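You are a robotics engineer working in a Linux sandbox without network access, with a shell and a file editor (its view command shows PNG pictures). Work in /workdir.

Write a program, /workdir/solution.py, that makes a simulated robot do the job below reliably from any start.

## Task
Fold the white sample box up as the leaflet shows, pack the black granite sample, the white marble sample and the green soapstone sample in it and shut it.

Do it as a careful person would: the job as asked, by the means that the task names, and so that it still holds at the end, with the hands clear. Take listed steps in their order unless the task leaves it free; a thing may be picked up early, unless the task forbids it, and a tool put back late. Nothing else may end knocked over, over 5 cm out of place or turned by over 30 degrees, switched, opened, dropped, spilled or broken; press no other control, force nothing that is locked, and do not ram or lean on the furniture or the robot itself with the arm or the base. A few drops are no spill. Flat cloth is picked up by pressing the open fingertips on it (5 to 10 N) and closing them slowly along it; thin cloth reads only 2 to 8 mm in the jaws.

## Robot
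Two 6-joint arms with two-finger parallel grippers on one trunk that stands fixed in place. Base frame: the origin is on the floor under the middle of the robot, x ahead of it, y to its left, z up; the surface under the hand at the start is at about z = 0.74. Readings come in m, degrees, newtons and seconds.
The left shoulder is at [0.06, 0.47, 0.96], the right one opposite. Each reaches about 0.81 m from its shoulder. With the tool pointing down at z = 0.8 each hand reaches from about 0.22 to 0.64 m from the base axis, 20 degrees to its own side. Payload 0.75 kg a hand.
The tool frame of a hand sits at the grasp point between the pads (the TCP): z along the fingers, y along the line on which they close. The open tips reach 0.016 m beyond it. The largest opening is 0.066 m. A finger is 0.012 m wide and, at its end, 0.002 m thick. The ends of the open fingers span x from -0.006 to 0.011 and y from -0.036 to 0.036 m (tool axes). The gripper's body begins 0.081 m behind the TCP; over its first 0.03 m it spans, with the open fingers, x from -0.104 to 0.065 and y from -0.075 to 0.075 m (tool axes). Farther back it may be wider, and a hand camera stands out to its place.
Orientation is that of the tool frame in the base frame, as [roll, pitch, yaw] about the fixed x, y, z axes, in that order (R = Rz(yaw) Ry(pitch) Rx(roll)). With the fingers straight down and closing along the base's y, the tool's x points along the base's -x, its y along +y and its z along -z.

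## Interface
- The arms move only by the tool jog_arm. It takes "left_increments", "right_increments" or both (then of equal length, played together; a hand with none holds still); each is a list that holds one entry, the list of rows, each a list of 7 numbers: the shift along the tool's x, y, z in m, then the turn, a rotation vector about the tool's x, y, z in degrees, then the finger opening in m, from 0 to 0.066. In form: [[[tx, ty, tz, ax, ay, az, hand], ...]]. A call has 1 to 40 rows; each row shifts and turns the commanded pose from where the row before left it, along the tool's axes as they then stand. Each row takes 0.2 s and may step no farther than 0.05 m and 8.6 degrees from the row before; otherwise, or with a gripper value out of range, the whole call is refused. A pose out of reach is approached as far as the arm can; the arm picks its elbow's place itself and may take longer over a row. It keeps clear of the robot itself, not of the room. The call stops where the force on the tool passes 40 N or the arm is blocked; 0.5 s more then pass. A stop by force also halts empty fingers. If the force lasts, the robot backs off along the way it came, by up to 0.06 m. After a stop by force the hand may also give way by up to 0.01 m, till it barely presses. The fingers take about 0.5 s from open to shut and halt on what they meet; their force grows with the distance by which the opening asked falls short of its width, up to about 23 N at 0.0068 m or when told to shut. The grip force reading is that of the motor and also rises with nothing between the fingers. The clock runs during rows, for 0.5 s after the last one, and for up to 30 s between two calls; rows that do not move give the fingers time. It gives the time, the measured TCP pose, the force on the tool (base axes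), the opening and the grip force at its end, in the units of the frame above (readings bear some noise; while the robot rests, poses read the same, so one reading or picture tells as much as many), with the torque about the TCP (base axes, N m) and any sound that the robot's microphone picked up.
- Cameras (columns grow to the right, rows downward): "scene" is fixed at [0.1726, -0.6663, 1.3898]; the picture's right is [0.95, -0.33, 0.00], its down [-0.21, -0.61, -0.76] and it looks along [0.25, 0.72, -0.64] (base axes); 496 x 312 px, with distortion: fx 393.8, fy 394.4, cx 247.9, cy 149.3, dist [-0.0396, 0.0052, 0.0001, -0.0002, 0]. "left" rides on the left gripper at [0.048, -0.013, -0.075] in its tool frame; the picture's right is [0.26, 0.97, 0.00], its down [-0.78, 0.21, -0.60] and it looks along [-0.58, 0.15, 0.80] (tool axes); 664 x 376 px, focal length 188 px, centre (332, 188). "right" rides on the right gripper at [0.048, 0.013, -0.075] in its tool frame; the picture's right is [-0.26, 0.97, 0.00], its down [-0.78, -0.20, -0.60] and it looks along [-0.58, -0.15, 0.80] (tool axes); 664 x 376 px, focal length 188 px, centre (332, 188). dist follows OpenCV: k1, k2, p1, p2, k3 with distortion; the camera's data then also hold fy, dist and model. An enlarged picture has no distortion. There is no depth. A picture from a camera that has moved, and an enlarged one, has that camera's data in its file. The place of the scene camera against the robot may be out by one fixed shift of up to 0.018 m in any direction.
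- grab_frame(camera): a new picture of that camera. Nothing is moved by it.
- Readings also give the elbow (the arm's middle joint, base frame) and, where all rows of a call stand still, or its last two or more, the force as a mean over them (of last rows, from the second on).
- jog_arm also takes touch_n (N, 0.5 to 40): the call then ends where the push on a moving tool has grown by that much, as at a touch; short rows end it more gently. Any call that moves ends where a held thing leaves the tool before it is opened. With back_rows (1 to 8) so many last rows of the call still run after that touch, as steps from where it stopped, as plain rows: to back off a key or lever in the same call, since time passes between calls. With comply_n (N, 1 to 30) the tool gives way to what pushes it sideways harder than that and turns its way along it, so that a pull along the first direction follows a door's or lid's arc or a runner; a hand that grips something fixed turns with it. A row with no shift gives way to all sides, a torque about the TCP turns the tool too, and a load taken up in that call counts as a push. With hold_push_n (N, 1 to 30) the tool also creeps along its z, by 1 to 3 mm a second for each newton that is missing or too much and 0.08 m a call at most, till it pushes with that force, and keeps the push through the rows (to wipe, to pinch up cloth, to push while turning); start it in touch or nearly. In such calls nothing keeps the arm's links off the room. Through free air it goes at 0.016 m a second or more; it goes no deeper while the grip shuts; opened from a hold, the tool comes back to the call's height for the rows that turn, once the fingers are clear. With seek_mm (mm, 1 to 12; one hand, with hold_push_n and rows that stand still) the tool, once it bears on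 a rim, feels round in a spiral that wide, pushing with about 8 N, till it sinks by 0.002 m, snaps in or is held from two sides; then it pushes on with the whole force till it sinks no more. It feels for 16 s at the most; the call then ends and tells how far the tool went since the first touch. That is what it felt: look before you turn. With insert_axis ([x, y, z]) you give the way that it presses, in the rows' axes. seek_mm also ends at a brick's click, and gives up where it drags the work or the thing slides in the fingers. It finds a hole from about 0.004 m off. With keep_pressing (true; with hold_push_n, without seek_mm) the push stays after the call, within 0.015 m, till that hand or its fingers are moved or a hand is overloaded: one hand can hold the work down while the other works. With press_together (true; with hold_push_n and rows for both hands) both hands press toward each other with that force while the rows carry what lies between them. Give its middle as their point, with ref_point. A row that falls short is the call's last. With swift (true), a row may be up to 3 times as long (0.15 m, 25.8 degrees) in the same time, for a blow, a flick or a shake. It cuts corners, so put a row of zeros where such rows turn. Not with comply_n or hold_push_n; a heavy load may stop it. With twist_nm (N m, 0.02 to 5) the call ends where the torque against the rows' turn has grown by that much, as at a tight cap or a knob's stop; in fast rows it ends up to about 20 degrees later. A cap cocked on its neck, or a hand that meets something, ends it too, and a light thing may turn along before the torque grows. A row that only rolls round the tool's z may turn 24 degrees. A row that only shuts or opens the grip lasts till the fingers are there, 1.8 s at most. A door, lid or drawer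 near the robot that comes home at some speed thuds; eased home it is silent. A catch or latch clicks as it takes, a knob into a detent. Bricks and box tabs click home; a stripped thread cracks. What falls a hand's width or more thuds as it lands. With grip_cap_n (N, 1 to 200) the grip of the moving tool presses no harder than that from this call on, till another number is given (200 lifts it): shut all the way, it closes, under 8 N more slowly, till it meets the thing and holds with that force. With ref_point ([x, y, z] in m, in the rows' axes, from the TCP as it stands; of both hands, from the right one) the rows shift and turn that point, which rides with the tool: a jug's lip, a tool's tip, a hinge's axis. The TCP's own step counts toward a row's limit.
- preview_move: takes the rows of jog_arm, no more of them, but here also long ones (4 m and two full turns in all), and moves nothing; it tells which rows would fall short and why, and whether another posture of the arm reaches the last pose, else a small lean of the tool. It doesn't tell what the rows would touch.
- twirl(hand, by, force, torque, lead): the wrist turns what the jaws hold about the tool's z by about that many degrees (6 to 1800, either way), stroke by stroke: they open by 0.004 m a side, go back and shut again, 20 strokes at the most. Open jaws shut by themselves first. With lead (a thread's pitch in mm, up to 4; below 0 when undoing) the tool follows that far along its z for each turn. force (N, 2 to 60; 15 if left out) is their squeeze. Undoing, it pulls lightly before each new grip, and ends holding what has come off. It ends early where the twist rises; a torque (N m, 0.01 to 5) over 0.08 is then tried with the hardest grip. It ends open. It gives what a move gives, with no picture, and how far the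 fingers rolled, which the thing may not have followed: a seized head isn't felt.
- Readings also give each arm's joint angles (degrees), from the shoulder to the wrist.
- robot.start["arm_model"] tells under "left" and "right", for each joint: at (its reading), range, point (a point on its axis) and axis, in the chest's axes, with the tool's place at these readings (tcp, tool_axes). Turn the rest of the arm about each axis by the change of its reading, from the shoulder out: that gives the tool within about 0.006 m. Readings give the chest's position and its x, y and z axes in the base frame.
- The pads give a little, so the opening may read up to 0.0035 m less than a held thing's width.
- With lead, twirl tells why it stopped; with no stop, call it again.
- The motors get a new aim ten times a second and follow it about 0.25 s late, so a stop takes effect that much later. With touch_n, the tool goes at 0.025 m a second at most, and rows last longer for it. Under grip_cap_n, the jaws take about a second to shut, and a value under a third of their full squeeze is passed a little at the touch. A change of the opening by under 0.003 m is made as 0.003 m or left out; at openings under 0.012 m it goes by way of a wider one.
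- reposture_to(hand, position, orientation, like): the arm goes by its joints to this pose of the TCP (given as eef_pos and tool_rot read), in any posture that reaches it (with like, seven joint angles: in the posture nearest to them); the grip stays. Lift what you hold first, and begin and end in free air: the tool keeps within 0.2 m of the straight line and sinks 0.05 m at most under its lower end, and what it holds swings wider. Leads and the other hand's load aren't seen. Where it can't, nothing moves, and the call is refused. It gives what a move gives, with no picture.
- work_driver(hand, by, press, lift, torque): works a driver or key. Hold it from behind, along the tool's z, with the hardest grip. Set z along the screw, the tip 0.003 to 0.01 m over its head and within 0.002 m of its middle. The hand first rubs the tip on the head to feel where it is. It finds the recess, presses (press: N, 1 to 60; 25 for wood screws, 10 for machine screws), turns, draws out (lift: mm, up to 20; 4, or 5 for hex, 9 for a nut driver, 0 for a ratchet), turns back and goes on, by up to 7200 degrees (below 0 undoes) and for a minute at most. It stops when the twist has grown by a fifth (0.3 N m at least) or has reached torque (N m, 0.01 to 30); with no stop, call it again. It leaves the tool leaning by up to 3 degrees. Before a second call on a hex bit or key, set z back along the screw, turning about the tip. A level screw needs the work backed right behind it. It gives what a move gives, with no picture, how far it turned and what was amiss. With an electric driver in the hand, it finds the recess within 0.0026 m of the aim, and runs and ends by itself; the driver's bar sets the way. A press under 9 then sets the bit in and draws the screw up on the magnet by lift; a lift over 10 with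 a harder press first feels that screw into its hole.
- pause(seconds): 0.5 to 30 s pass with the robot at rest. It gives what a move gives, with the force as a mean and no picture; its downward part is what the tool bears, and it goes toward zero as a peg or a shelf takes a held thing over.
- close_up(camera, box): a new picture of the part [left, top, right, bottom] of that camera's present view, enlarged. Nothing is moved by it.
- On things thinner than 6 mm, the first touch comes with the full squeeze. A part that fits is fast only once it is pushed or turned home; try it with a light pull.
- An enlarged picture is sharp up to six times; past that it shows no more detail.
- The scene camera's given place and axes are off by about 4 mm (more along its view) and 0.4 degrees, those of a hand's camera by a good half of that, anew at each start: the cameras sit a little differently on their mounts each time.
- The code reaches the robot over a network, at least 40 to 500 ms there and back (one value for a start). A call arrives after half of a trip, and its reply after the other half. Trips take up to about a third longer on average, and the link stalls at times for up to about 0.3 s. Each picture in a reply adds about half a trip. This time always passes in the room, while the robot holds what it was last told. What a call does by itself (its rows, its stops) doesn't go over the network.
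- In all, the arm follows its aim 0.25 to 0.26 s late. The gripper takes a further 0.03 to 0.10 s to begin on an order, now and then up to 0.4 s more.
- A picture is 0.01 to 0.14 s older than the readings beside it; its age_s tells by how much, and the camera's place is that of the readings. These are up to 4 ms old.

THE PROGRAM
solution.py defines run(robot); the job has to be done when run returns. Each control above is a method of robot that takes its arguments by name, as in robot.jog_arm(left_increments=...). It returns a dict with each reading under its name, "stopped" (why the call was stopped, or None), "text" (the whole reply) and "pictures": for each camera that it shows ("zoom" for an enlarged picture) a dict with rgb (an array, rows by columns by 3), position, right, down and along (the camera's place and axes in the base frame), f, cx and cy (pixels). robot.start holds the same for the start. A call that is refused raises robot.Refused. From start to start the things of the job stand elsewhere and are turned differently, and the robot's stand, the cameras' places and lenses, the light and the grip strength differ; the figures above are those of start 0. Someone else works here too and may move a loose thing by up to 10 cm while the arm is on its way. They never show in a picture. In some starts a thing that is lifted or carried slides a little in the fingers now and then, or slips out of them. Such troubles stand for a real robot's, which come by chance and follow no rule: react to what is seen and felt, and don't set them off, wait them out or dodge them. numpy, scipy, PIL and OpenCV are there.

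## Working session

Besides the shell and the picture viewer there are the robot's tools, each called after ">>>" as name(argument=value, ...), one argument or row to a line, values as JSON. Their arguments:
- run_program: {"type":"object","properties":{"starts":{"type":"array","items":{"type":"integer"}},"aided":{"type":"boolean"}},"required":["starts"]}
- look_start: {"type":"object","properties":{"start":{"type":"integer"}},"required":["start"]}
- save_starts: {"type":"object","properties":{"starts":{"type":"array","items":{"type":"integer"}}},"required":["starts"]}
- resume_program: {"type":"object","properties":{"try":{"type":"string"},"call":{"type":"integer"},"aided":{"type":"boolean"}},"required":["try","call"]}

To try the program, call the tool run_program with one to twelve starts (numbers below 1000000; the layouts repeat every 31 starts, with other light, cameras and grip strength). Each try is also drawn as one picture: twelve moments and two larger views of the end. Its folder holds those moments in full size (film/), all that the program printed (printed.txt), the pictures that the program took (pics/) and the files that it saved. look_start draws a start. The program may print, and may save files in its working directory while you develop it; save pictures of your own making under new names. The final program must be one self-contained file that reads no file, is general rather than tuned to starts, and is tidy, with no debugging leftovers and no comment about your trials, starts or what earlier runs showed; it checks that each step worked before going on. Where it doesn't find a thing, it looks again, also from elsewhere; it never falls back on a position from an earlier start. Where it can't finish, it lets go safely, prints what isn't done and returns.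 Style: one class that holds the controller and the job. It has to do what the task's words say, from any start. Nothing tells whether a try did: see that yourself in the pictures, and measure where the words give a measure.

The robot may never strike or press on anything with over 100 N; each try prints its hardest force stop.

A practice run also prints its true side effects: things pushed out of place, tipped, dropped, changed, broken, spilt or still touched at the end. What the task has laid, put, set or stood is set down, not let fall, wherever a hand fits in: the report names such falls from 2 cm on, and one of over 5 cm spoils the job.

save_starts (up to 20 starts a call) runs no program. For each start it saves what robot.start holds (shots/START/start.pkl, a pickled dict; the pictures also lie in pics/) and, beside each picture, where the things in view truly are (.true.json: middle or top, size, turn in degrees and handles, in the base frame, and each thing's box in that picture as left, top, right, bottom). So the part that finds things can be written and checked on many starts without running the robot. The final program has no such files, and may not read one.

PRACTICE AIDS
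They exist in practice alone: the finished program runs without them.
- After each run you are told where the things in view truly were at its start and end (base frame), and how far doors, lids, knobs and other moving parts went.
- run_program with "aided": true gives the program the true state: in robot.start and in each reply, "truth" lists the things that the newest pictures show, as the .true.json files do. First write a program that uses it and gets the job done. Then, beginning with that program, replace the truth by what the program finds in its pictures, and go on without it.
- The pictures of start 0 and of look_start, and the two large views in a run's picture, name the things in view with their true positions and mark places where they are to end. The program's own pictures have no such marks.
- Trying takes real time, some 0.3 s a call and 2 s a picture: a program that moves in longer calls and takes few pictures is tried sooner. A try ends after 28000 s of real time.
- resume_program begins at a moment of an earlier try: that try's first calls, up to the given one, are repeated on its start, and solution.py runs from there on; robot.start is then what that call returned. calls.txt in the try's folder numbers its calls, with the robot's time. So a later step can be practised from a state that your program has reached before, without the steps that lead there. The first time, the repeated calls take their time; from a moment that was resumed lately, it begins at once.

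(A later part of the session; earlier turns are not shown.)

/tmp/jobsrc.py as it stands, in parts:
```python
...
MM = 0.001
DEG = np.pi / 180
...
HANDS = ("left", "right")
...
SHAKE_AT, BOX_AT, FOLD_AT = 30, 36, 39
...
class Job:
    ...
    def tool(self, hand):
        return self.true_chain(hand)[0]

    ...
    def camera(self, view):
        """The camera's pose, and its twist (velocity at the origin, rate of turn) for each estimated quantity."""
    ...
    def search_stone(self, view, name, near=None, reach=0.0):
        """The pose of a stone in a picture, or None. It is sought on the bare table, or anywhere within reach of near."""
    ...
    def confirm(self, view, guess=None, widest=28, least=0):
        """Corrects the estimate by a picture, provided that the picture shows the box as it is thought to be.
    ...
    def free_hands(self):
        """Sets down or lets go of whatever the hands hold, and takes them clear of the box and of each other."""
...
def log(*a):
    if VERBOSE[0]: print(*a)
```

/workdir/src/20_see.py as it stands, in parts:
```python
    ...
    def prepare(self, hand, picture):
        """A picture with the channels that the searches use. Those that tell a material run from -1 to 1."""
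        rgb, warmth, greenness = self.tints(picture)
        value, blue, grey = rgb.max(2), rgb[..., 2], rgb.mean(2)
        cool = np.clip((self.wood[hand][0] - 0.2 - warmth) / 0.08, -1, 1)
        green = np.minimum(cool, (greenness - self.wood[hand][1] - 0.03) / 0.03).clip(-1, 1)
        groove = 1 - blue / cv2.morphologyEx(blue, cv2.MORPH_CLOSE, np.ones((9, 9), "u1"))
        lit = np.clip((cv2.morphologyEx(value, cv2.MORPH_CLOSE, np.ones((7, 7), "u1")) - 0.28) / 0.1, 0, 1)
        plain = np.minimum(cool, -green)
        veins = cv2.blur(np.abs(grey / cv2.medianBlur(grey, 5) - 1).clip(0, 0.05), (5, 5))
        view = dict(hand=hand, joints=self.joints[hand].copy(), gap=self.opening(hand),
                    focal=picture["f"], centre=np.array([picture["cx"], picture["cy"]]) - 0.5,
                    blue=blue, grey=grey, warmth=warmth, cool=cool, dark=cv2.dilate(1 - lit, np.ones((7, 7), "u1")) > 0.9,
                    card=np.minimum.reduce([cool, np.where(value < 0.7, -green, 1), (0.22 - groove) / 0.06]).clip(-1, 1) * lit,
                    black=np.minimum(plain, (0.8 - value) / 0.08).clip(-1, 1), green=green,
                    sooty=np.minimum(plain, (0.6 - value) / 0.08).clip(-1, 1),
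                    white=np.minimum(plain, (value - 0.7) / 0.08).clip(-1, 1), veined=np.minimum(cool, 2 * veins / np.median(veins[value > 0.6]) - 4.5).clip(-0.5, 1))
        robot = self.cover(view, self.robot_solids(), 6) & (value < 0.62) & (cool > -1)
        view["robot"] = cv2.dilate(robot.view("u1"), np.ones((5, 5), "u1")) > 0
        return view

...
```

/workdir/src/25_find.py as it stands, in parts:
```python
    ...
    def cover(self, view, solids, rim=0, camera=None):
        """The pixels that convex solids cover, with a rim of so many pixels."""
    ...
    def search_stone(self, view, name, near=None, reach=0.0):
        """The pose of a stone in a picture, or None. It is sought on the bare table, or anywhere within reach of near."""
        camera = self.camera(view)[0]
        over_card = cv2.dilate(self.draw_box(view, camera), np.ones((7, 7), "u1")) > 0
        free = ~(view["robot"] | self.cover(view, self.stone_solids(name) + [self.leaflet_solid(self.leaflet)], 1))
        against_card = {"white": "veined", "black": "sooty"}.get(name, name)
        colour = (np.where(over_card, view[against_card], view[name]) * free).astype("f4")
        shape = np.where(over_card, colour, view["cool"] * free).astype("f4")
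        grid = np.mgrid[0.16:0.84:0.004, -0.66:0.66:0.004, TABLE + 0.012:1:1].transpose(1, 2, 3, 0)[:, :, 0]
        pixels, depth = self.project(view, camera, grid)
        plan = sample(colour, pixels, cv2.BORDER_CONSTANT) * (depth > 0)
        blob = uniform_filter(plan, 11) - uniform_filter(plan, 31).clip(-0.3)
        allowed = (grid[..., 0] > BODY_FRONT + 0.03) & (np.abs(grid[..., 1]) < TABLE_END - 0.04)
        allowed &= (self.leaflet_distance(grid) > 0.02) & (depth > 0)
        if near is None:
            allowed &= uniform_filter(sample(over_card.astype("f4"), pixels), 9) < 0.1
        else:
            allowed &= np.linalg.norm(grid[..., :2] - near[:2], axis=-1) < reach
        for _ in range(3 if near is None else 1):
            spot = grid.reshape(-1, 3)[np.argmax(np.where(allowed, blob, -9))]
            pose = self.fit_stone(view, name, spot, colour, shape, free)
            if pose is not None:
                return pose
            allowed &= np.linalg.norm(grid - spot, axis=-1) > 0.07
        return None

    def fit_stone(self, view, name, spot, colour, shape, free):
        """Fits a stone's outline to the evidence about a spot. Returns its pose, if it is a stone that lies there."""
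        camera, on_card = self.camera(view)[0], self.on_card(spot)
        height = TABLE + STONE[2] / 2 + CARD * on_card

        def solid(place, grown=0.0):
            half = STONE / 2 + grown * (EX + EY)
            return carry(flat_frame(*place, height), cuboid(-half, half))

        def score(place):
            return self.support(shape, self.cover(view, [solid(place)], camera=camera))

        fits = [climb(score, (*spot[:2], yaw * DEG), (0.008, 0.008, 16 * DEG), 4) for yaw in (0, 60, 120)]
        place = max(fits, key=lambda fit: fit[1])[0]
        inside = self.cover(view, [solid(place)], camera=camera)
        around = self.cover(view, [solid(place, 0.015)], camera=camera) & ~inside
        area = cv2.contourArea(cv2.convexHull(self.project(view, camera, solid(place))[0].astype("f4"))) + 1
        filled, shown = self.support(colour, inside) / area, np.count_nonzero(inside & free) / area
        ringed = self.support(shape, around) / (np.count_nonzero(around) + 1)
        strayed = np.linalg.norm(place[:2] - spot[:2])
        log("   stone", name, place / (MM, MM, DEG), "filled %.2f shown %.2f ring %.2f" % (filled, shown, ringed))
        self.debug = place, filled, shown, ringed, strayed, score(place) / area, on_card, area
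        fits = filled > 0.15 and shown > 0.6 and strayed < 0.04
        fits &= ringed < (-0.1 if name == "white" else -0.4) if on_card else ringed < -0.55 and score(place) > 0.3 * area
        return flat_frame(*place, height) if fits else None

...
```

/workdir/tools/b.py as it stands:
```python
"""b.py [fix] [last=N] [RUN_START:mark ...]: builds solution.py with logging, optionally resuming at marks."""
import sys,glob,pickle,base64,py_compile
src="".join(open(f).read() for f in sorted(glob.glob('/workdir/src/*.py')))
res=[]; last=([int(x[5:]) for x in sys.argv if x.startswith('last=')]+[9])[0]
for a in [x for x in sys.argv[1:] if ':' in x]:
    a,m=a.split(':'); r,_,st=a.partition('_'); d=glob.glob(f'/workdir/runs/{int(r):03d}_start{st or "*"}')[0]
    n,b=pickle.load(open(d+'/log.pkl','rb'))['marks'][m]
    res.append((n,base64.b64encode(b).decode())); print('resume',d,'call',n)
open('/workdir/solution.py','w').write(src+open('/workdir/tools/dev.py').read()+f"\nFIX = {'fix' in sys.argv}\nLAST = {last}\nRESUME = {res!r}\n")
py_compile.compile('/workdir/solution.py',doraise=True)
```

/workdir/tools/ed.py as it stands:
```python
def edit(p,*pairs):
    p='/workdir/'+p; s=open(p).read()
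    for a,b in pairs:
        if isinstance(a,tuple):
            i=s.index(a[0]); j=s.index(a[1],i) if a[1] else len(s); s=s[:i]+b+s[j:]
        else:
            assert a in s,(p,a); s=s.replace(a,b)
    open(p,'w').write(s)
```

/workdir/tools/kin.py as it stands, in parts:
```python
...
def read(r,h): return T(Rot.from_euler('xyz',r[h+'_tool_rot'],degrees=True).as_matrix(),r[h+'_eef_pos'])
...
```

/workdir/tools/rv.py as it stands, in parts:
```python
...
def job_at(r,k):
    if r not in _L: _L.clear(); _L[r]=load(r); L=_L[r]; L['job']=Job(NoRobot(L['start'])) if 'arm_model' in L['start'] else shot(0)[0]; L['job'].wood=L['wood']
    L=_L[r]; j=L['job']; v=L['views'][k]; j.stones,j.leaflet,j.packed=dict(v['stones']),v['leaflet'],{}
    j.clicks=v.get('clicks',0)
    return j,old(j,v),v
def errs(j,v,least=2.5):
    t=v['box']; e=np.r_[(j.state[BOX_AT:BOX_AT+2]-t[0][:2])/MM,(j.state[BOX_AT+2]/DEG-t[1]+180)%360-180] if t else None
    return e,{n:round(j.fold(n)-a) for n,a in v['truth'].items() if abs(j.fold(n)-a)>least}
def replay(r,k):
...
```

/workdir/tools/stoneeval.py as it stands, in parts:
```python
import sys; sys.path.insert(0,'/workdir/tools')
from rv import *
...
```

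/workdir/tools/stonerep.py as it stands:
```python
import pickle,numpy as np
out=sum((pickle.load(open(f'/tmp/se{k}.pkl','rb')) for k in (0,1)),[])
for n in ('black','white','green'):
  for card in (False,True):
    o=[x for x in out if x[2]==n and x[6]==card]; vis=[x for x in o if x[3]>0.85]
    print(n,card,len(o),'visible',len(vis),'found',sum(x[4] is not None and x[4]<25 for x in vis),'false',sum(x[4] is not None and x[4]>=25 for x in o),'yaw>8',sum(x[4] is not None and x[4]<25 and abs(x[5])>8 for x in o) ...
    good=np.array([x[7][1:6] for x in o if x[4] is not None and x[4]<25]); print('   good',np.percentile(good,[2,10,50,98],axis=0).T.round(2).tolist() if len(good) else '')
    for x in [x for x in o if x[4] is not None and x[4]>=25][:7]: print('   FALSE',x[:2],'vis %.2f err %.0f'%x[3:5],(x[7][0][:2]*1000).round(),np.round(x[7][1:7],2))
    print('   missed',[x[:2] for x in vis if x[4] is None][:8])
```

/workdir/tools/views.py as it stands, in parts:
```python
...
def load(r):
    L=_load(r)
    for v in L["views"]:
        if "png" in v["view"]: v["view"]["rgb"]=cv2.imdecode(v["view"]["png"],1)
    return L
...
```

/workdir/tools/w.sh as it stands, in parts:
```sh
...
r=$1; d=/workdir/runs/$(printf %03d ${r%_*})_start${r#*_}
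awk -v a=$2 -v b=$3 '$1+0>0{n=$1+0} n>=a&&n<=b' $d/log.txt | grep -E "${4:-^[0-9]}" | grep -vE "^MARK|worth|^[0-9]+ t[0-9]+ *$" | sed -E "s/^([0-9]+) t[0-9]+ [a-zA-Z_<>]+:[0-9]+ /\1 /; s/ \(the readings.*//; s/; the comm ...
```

View /tmp/m.png

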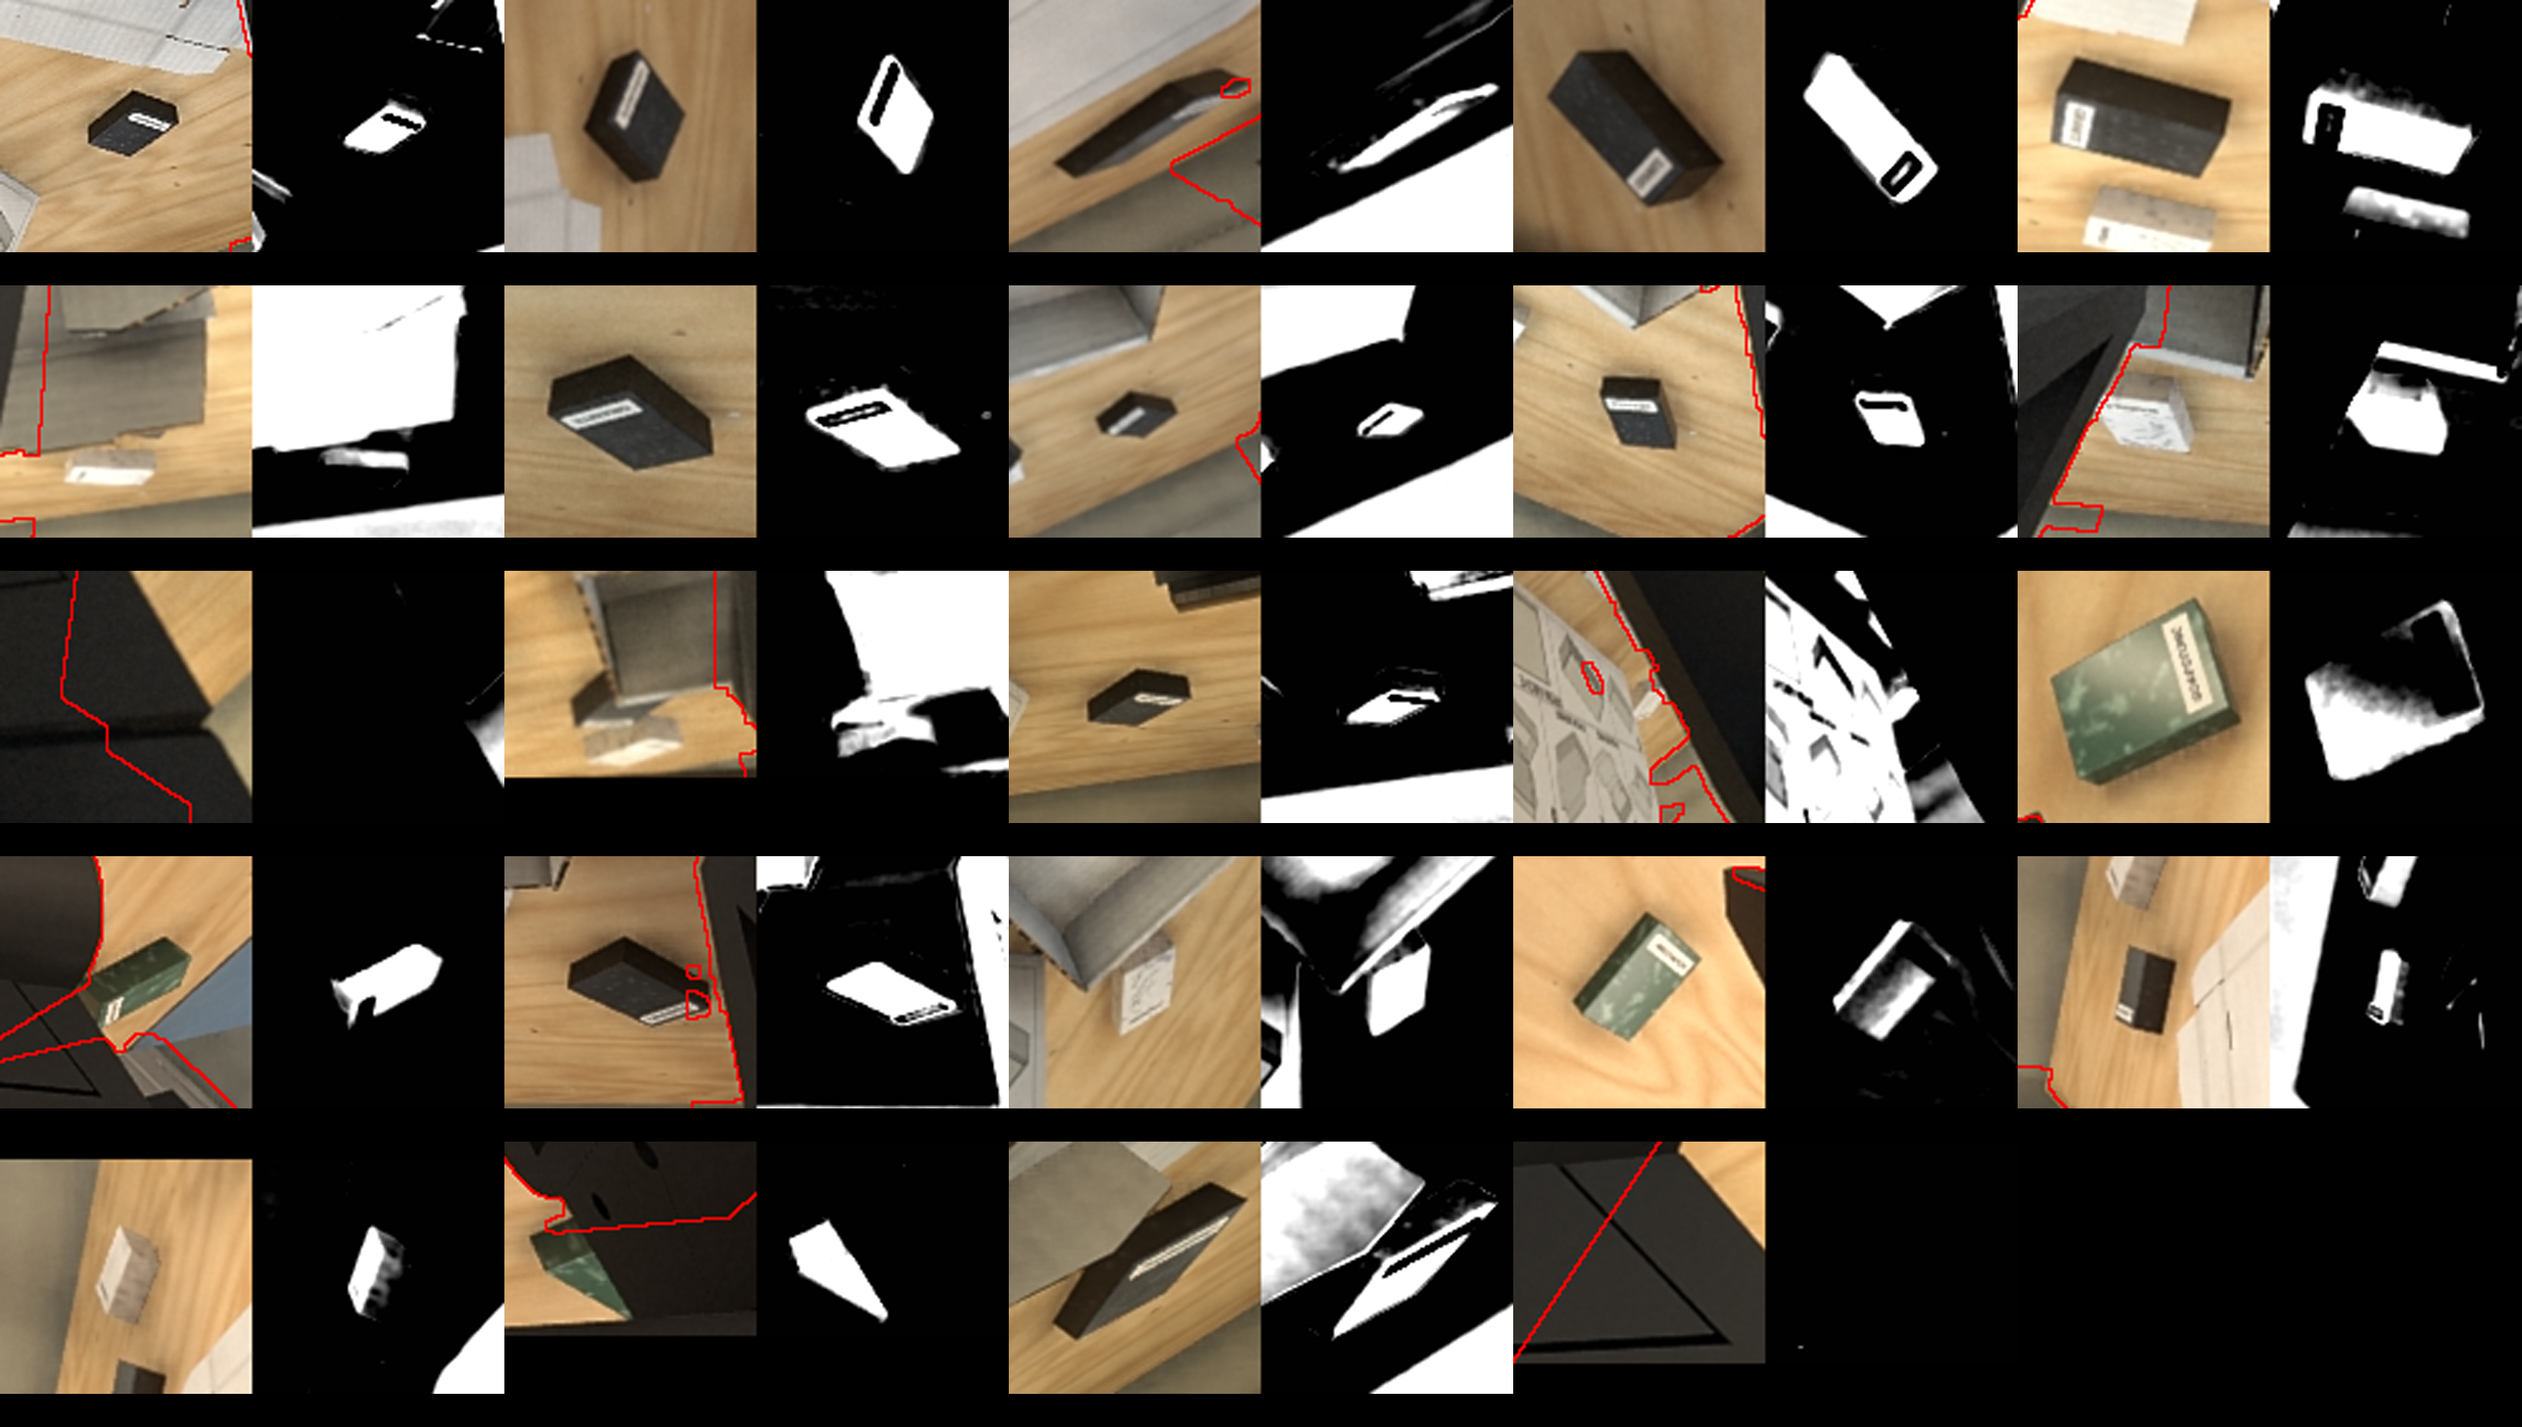

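```bash
cd /workdir && cat > /tmp/e.py <<'E'
import sys; sys.path.insert(0,'/workdir/tools')
from ed import edit
edit('src/20_see.py',
 (("        green = np.minimum(cool, (greenness","        groove = "),"""        green = np.minimum(cool, (greenness - self.wood[hand][1]) / 0.03)
        plain = np.clip((self.wood[hand][1] + 0.03 - greenness) / 0.03, -1, 1)
        not_wood = np.maximum(cool, (0.42 - value) / 0.06).clip(-1, 1)
"""),
 ("        plain = np.minimum(cool, -green)\n",""),
 (("                    blue=blue, grey=grey","        robot = self.cover("),"""                    blue=blue, grey=grey, warmth=warmth, cool=cool, not_wood=not_wood,
                    dark=cv2.dilate(1 - lit, np.ones((7, 7), "u1")) > 0.9,
                    card=np.minimum.reduce([cool, np.where(value < 0.7, plain, 1), (0.22 - groove) / 0.06]).clip(-1) * lit,
                    black=np.minimum.reduce([not_wood, plain, (0.8 - value) / 0.08]).clip(-1), green=green.clip(-1),
                    white=np.minimum.reduce([cool, plain, (value - 0.7) / 0.08]).clip(-1),
                    sooty=np.minimum(plain, (0.45 - value) / 0.08).clip(-1),
                    veined=np.minimum(cool, 2 * veins / np.median(veins[value > 0.6]) - 4.5).clip(-0.5))
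"""))
edit('src/25_find.py',('view["cool"] * free','view["not_wood"] * free'),("filled > 0.15 and shown","filled > 0.05 and shown"))
E
python3 /tmp/e.py; grep -n '"cool"' src/*.py | cut -c1-140; sed -i 's/\.clip(-1)/.clip(-1, 1)/g; s/\.clip(-0.5))/.clip(-0.5, 1))/' src/20_see.py; time (python3 tools/stoneeval.py 0 & python3 tools/stoneeval.py 1; wait); python3 tools/stonerep.py | grep -v good
```

```text
black False 377 visible 69 found 67 false 2 yaw>8 2
   FALSE ('53_3', 48) vis 0.00 err 497 [ 386. -162.] [ 0.74  0.95 -0.63  0.01  0.89  0.  ]
   FALSE ('52_7', 32) vis 0.00 err 184 [399. 232.] [ 0.28  0.92 -0.57  0.03  0.43  0.  ]
   missed [('53_5', 48), ('56_17', 44)]
black True 20 visible 6 found 0 false 0 yaw>8 0
   missed [('52_1', 56), ('52_1', 60), ('56_13', 56), ('56_5', 60), ('53_8', 60), ('56_18', 60)]
white False 383 visible 99 found 92 false 0 yaw>8 3
   missed [('52_20', 7), ('52_31', 7), ('56_13', 52), ('56_17', 28), ('53_20', 7), ('53_20', 52), ('53_31', 7)]
white True 14 visible 7 found 0 false 0 yaw>8 0
   missed [('52_1', 56), ('52_1', 60), ('53_10', 56), ('53_3', 56), ('52_12', 52), ('52_7', 64), ('56_18', 60)]
green False 394 visible 56 found 52 false 0 yaw>8 0
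   missed [('52_3', 36), ('53_20', 20), ('53_8', 16), ('56_16', 32)]
green True 3 visible 3 found 0 false 0 yaw>8 0
   missed [('53_14', 56), ('56_5', 60), ('56_18', 60)]
real	2m44.933s
user	5m24.777s
sys	0m1.260s
```

```bash
cd /workdir && cat > /tmp/a.py <<'E'
import sys; sys.path.insert(0,'/workdir/tools')
from rv import *
import re,os
part=int(sys.argv[1]); E=[]
for d in sorted(glob.glob('/workdir/runs/05[236]_start*'))[part::2]:
    r=d.split('/')[-1].replace('_start','_').lstrip('0'); L=load(r)
    lines=open(d+'/log.txt').read()
    for n in re.findall(r'^(\d+) t\d+ pack:\d+ set_up (?:left|right)',lines,re.M):
        k=[i for i,v in enumerate(L['views']) if v['n']==int(n)][0]
        j,view,v=job_at(r,k); j.confirm(view); cam=j.camera(view)[0]
        name=min(j.stones,key=lambda s:np.linalg.norm(j.stones[s][:3,3]-j.tool(view['hand'])[:3,3])); t=v['tstones'][name]
        p=j.search_stone(view,name,j.stones[name][:3,3],0.03)
        if p is None: print(r,k,name,'none',np.round(j.debug[1:6],2).tolist(),t and ((j.stones[name][:2,3]-t['centre'][:2])/MM).round()); continue
        b=j.state[BOX_AT:BOX_AT+2]-v['box'][0][:2] if v['box'] else 0
        E.append((*((p[:2,3]-t['centre'][:2])/MM),(np.arctan2(p[1,0],p[0,0])/DEG-t['yaw'])%180-90,*j.debug[1:4]))
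print(len(E),np.percentile(E,[0,10,50,90,100],axis=0).T.round(2).tolist())
if part:
    for k in (31,32):
        j,view,v,ok,sf=replay('56_5',k); print(ok,errs(j,v))
E
python3 /tmp/a.py 0 & python3 /tmp/a.py 1; wait
```

```text
56_11 51 black none [0.25, 0.27, -0.97, 0.05, 0.25] [47. 59.]
29 [[-5.5, -3.6, -0.5, 3.6, 5.0], [-4.5, -3.1, 2.0, 4.5, 5.5], [-1.0, -1.0, 0.0, 1.0, 1.0], [0.55, 0.61, 0.73, 0.97, 1.0], [0.85, 1.02, 1.02, 1.03, 1.03], [-1.0, -1.0, -0.99, -0.93, -0.88]]
53_20 63 green none [0.31, 0.32, -0.99, 0.05, 0.31] [  4. -68.]
24 [[-9.0, -7.05, -1.25, 0.85, 2.5], [-2.5, -0.85, 0.5, 2.85, 3.5], [-1.0, 0.0, 0.0, 1.0, 1.0], [0.59, 0.63, 0.79, 0.96, 1.01], [1.02, 1.02, 1.02, 1.03, 1.03], [-1.0, -1.0, -0.99, -0.97, -0.94]]
False (array([-3.8, -3.3, -0.2]), {'front': -49, 'front earR': -8, 'front earL': -6})
True (array([-2.5, -5.6,  0.1]), {'front': -4})
```

```bash
cd /workdir && python3 tools/b.py && (timeout 550 python3 tools/fake.py 17 > /tmp/o1.txt 2>&1 & timeout 550 python3 tools/fake.py 30 > /tmp/o2.txt 2>&1; wait); tail -n 4 /tmp/o1.txt | cut -c1-300; tail -n 4 /tmp/o2.txt | cut -c1-300; cat > /tmp/a.py <<'E'
import sys; sys.path.insert(0,'/workdir/tools')
from rv import *
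j,view,v=job_at('56_12',30); L=load('56_12')
q={h:[e for e in L['rec'] if e['h']==h and e['n']<=229][-1] for h in HANDS}
j.joints={h:q[h]['q'] for h in HANDS}; j.goal=dict(j.joints)
j.reply={**{h+'_finger_gap':0.05 for h in HANDS},**{h+'_grip_force':0 for h in HANDS}}
j.move=lambda h,p,*a,**k:print('move',h,(p[:3,3]-j.tool(h)[:3,3])/MM); j.set_gap=lambda *a,**k:None
j.free_hands()
E
python3 /tmp/a.py
```

```text
The box is folded, packed and shut.
17 cpu 123 t 917 moves 1 drags 0 tight [1.0, 1.6, 0.4, 1.5]
The box is folded, packed and shut.
30 cpu 133 t 1004 moves 4 drags 0 tight [0.7, 0.9]
move left [44.8 22.1  0. ]
move right [-44.8 -22.1   0. ]
```

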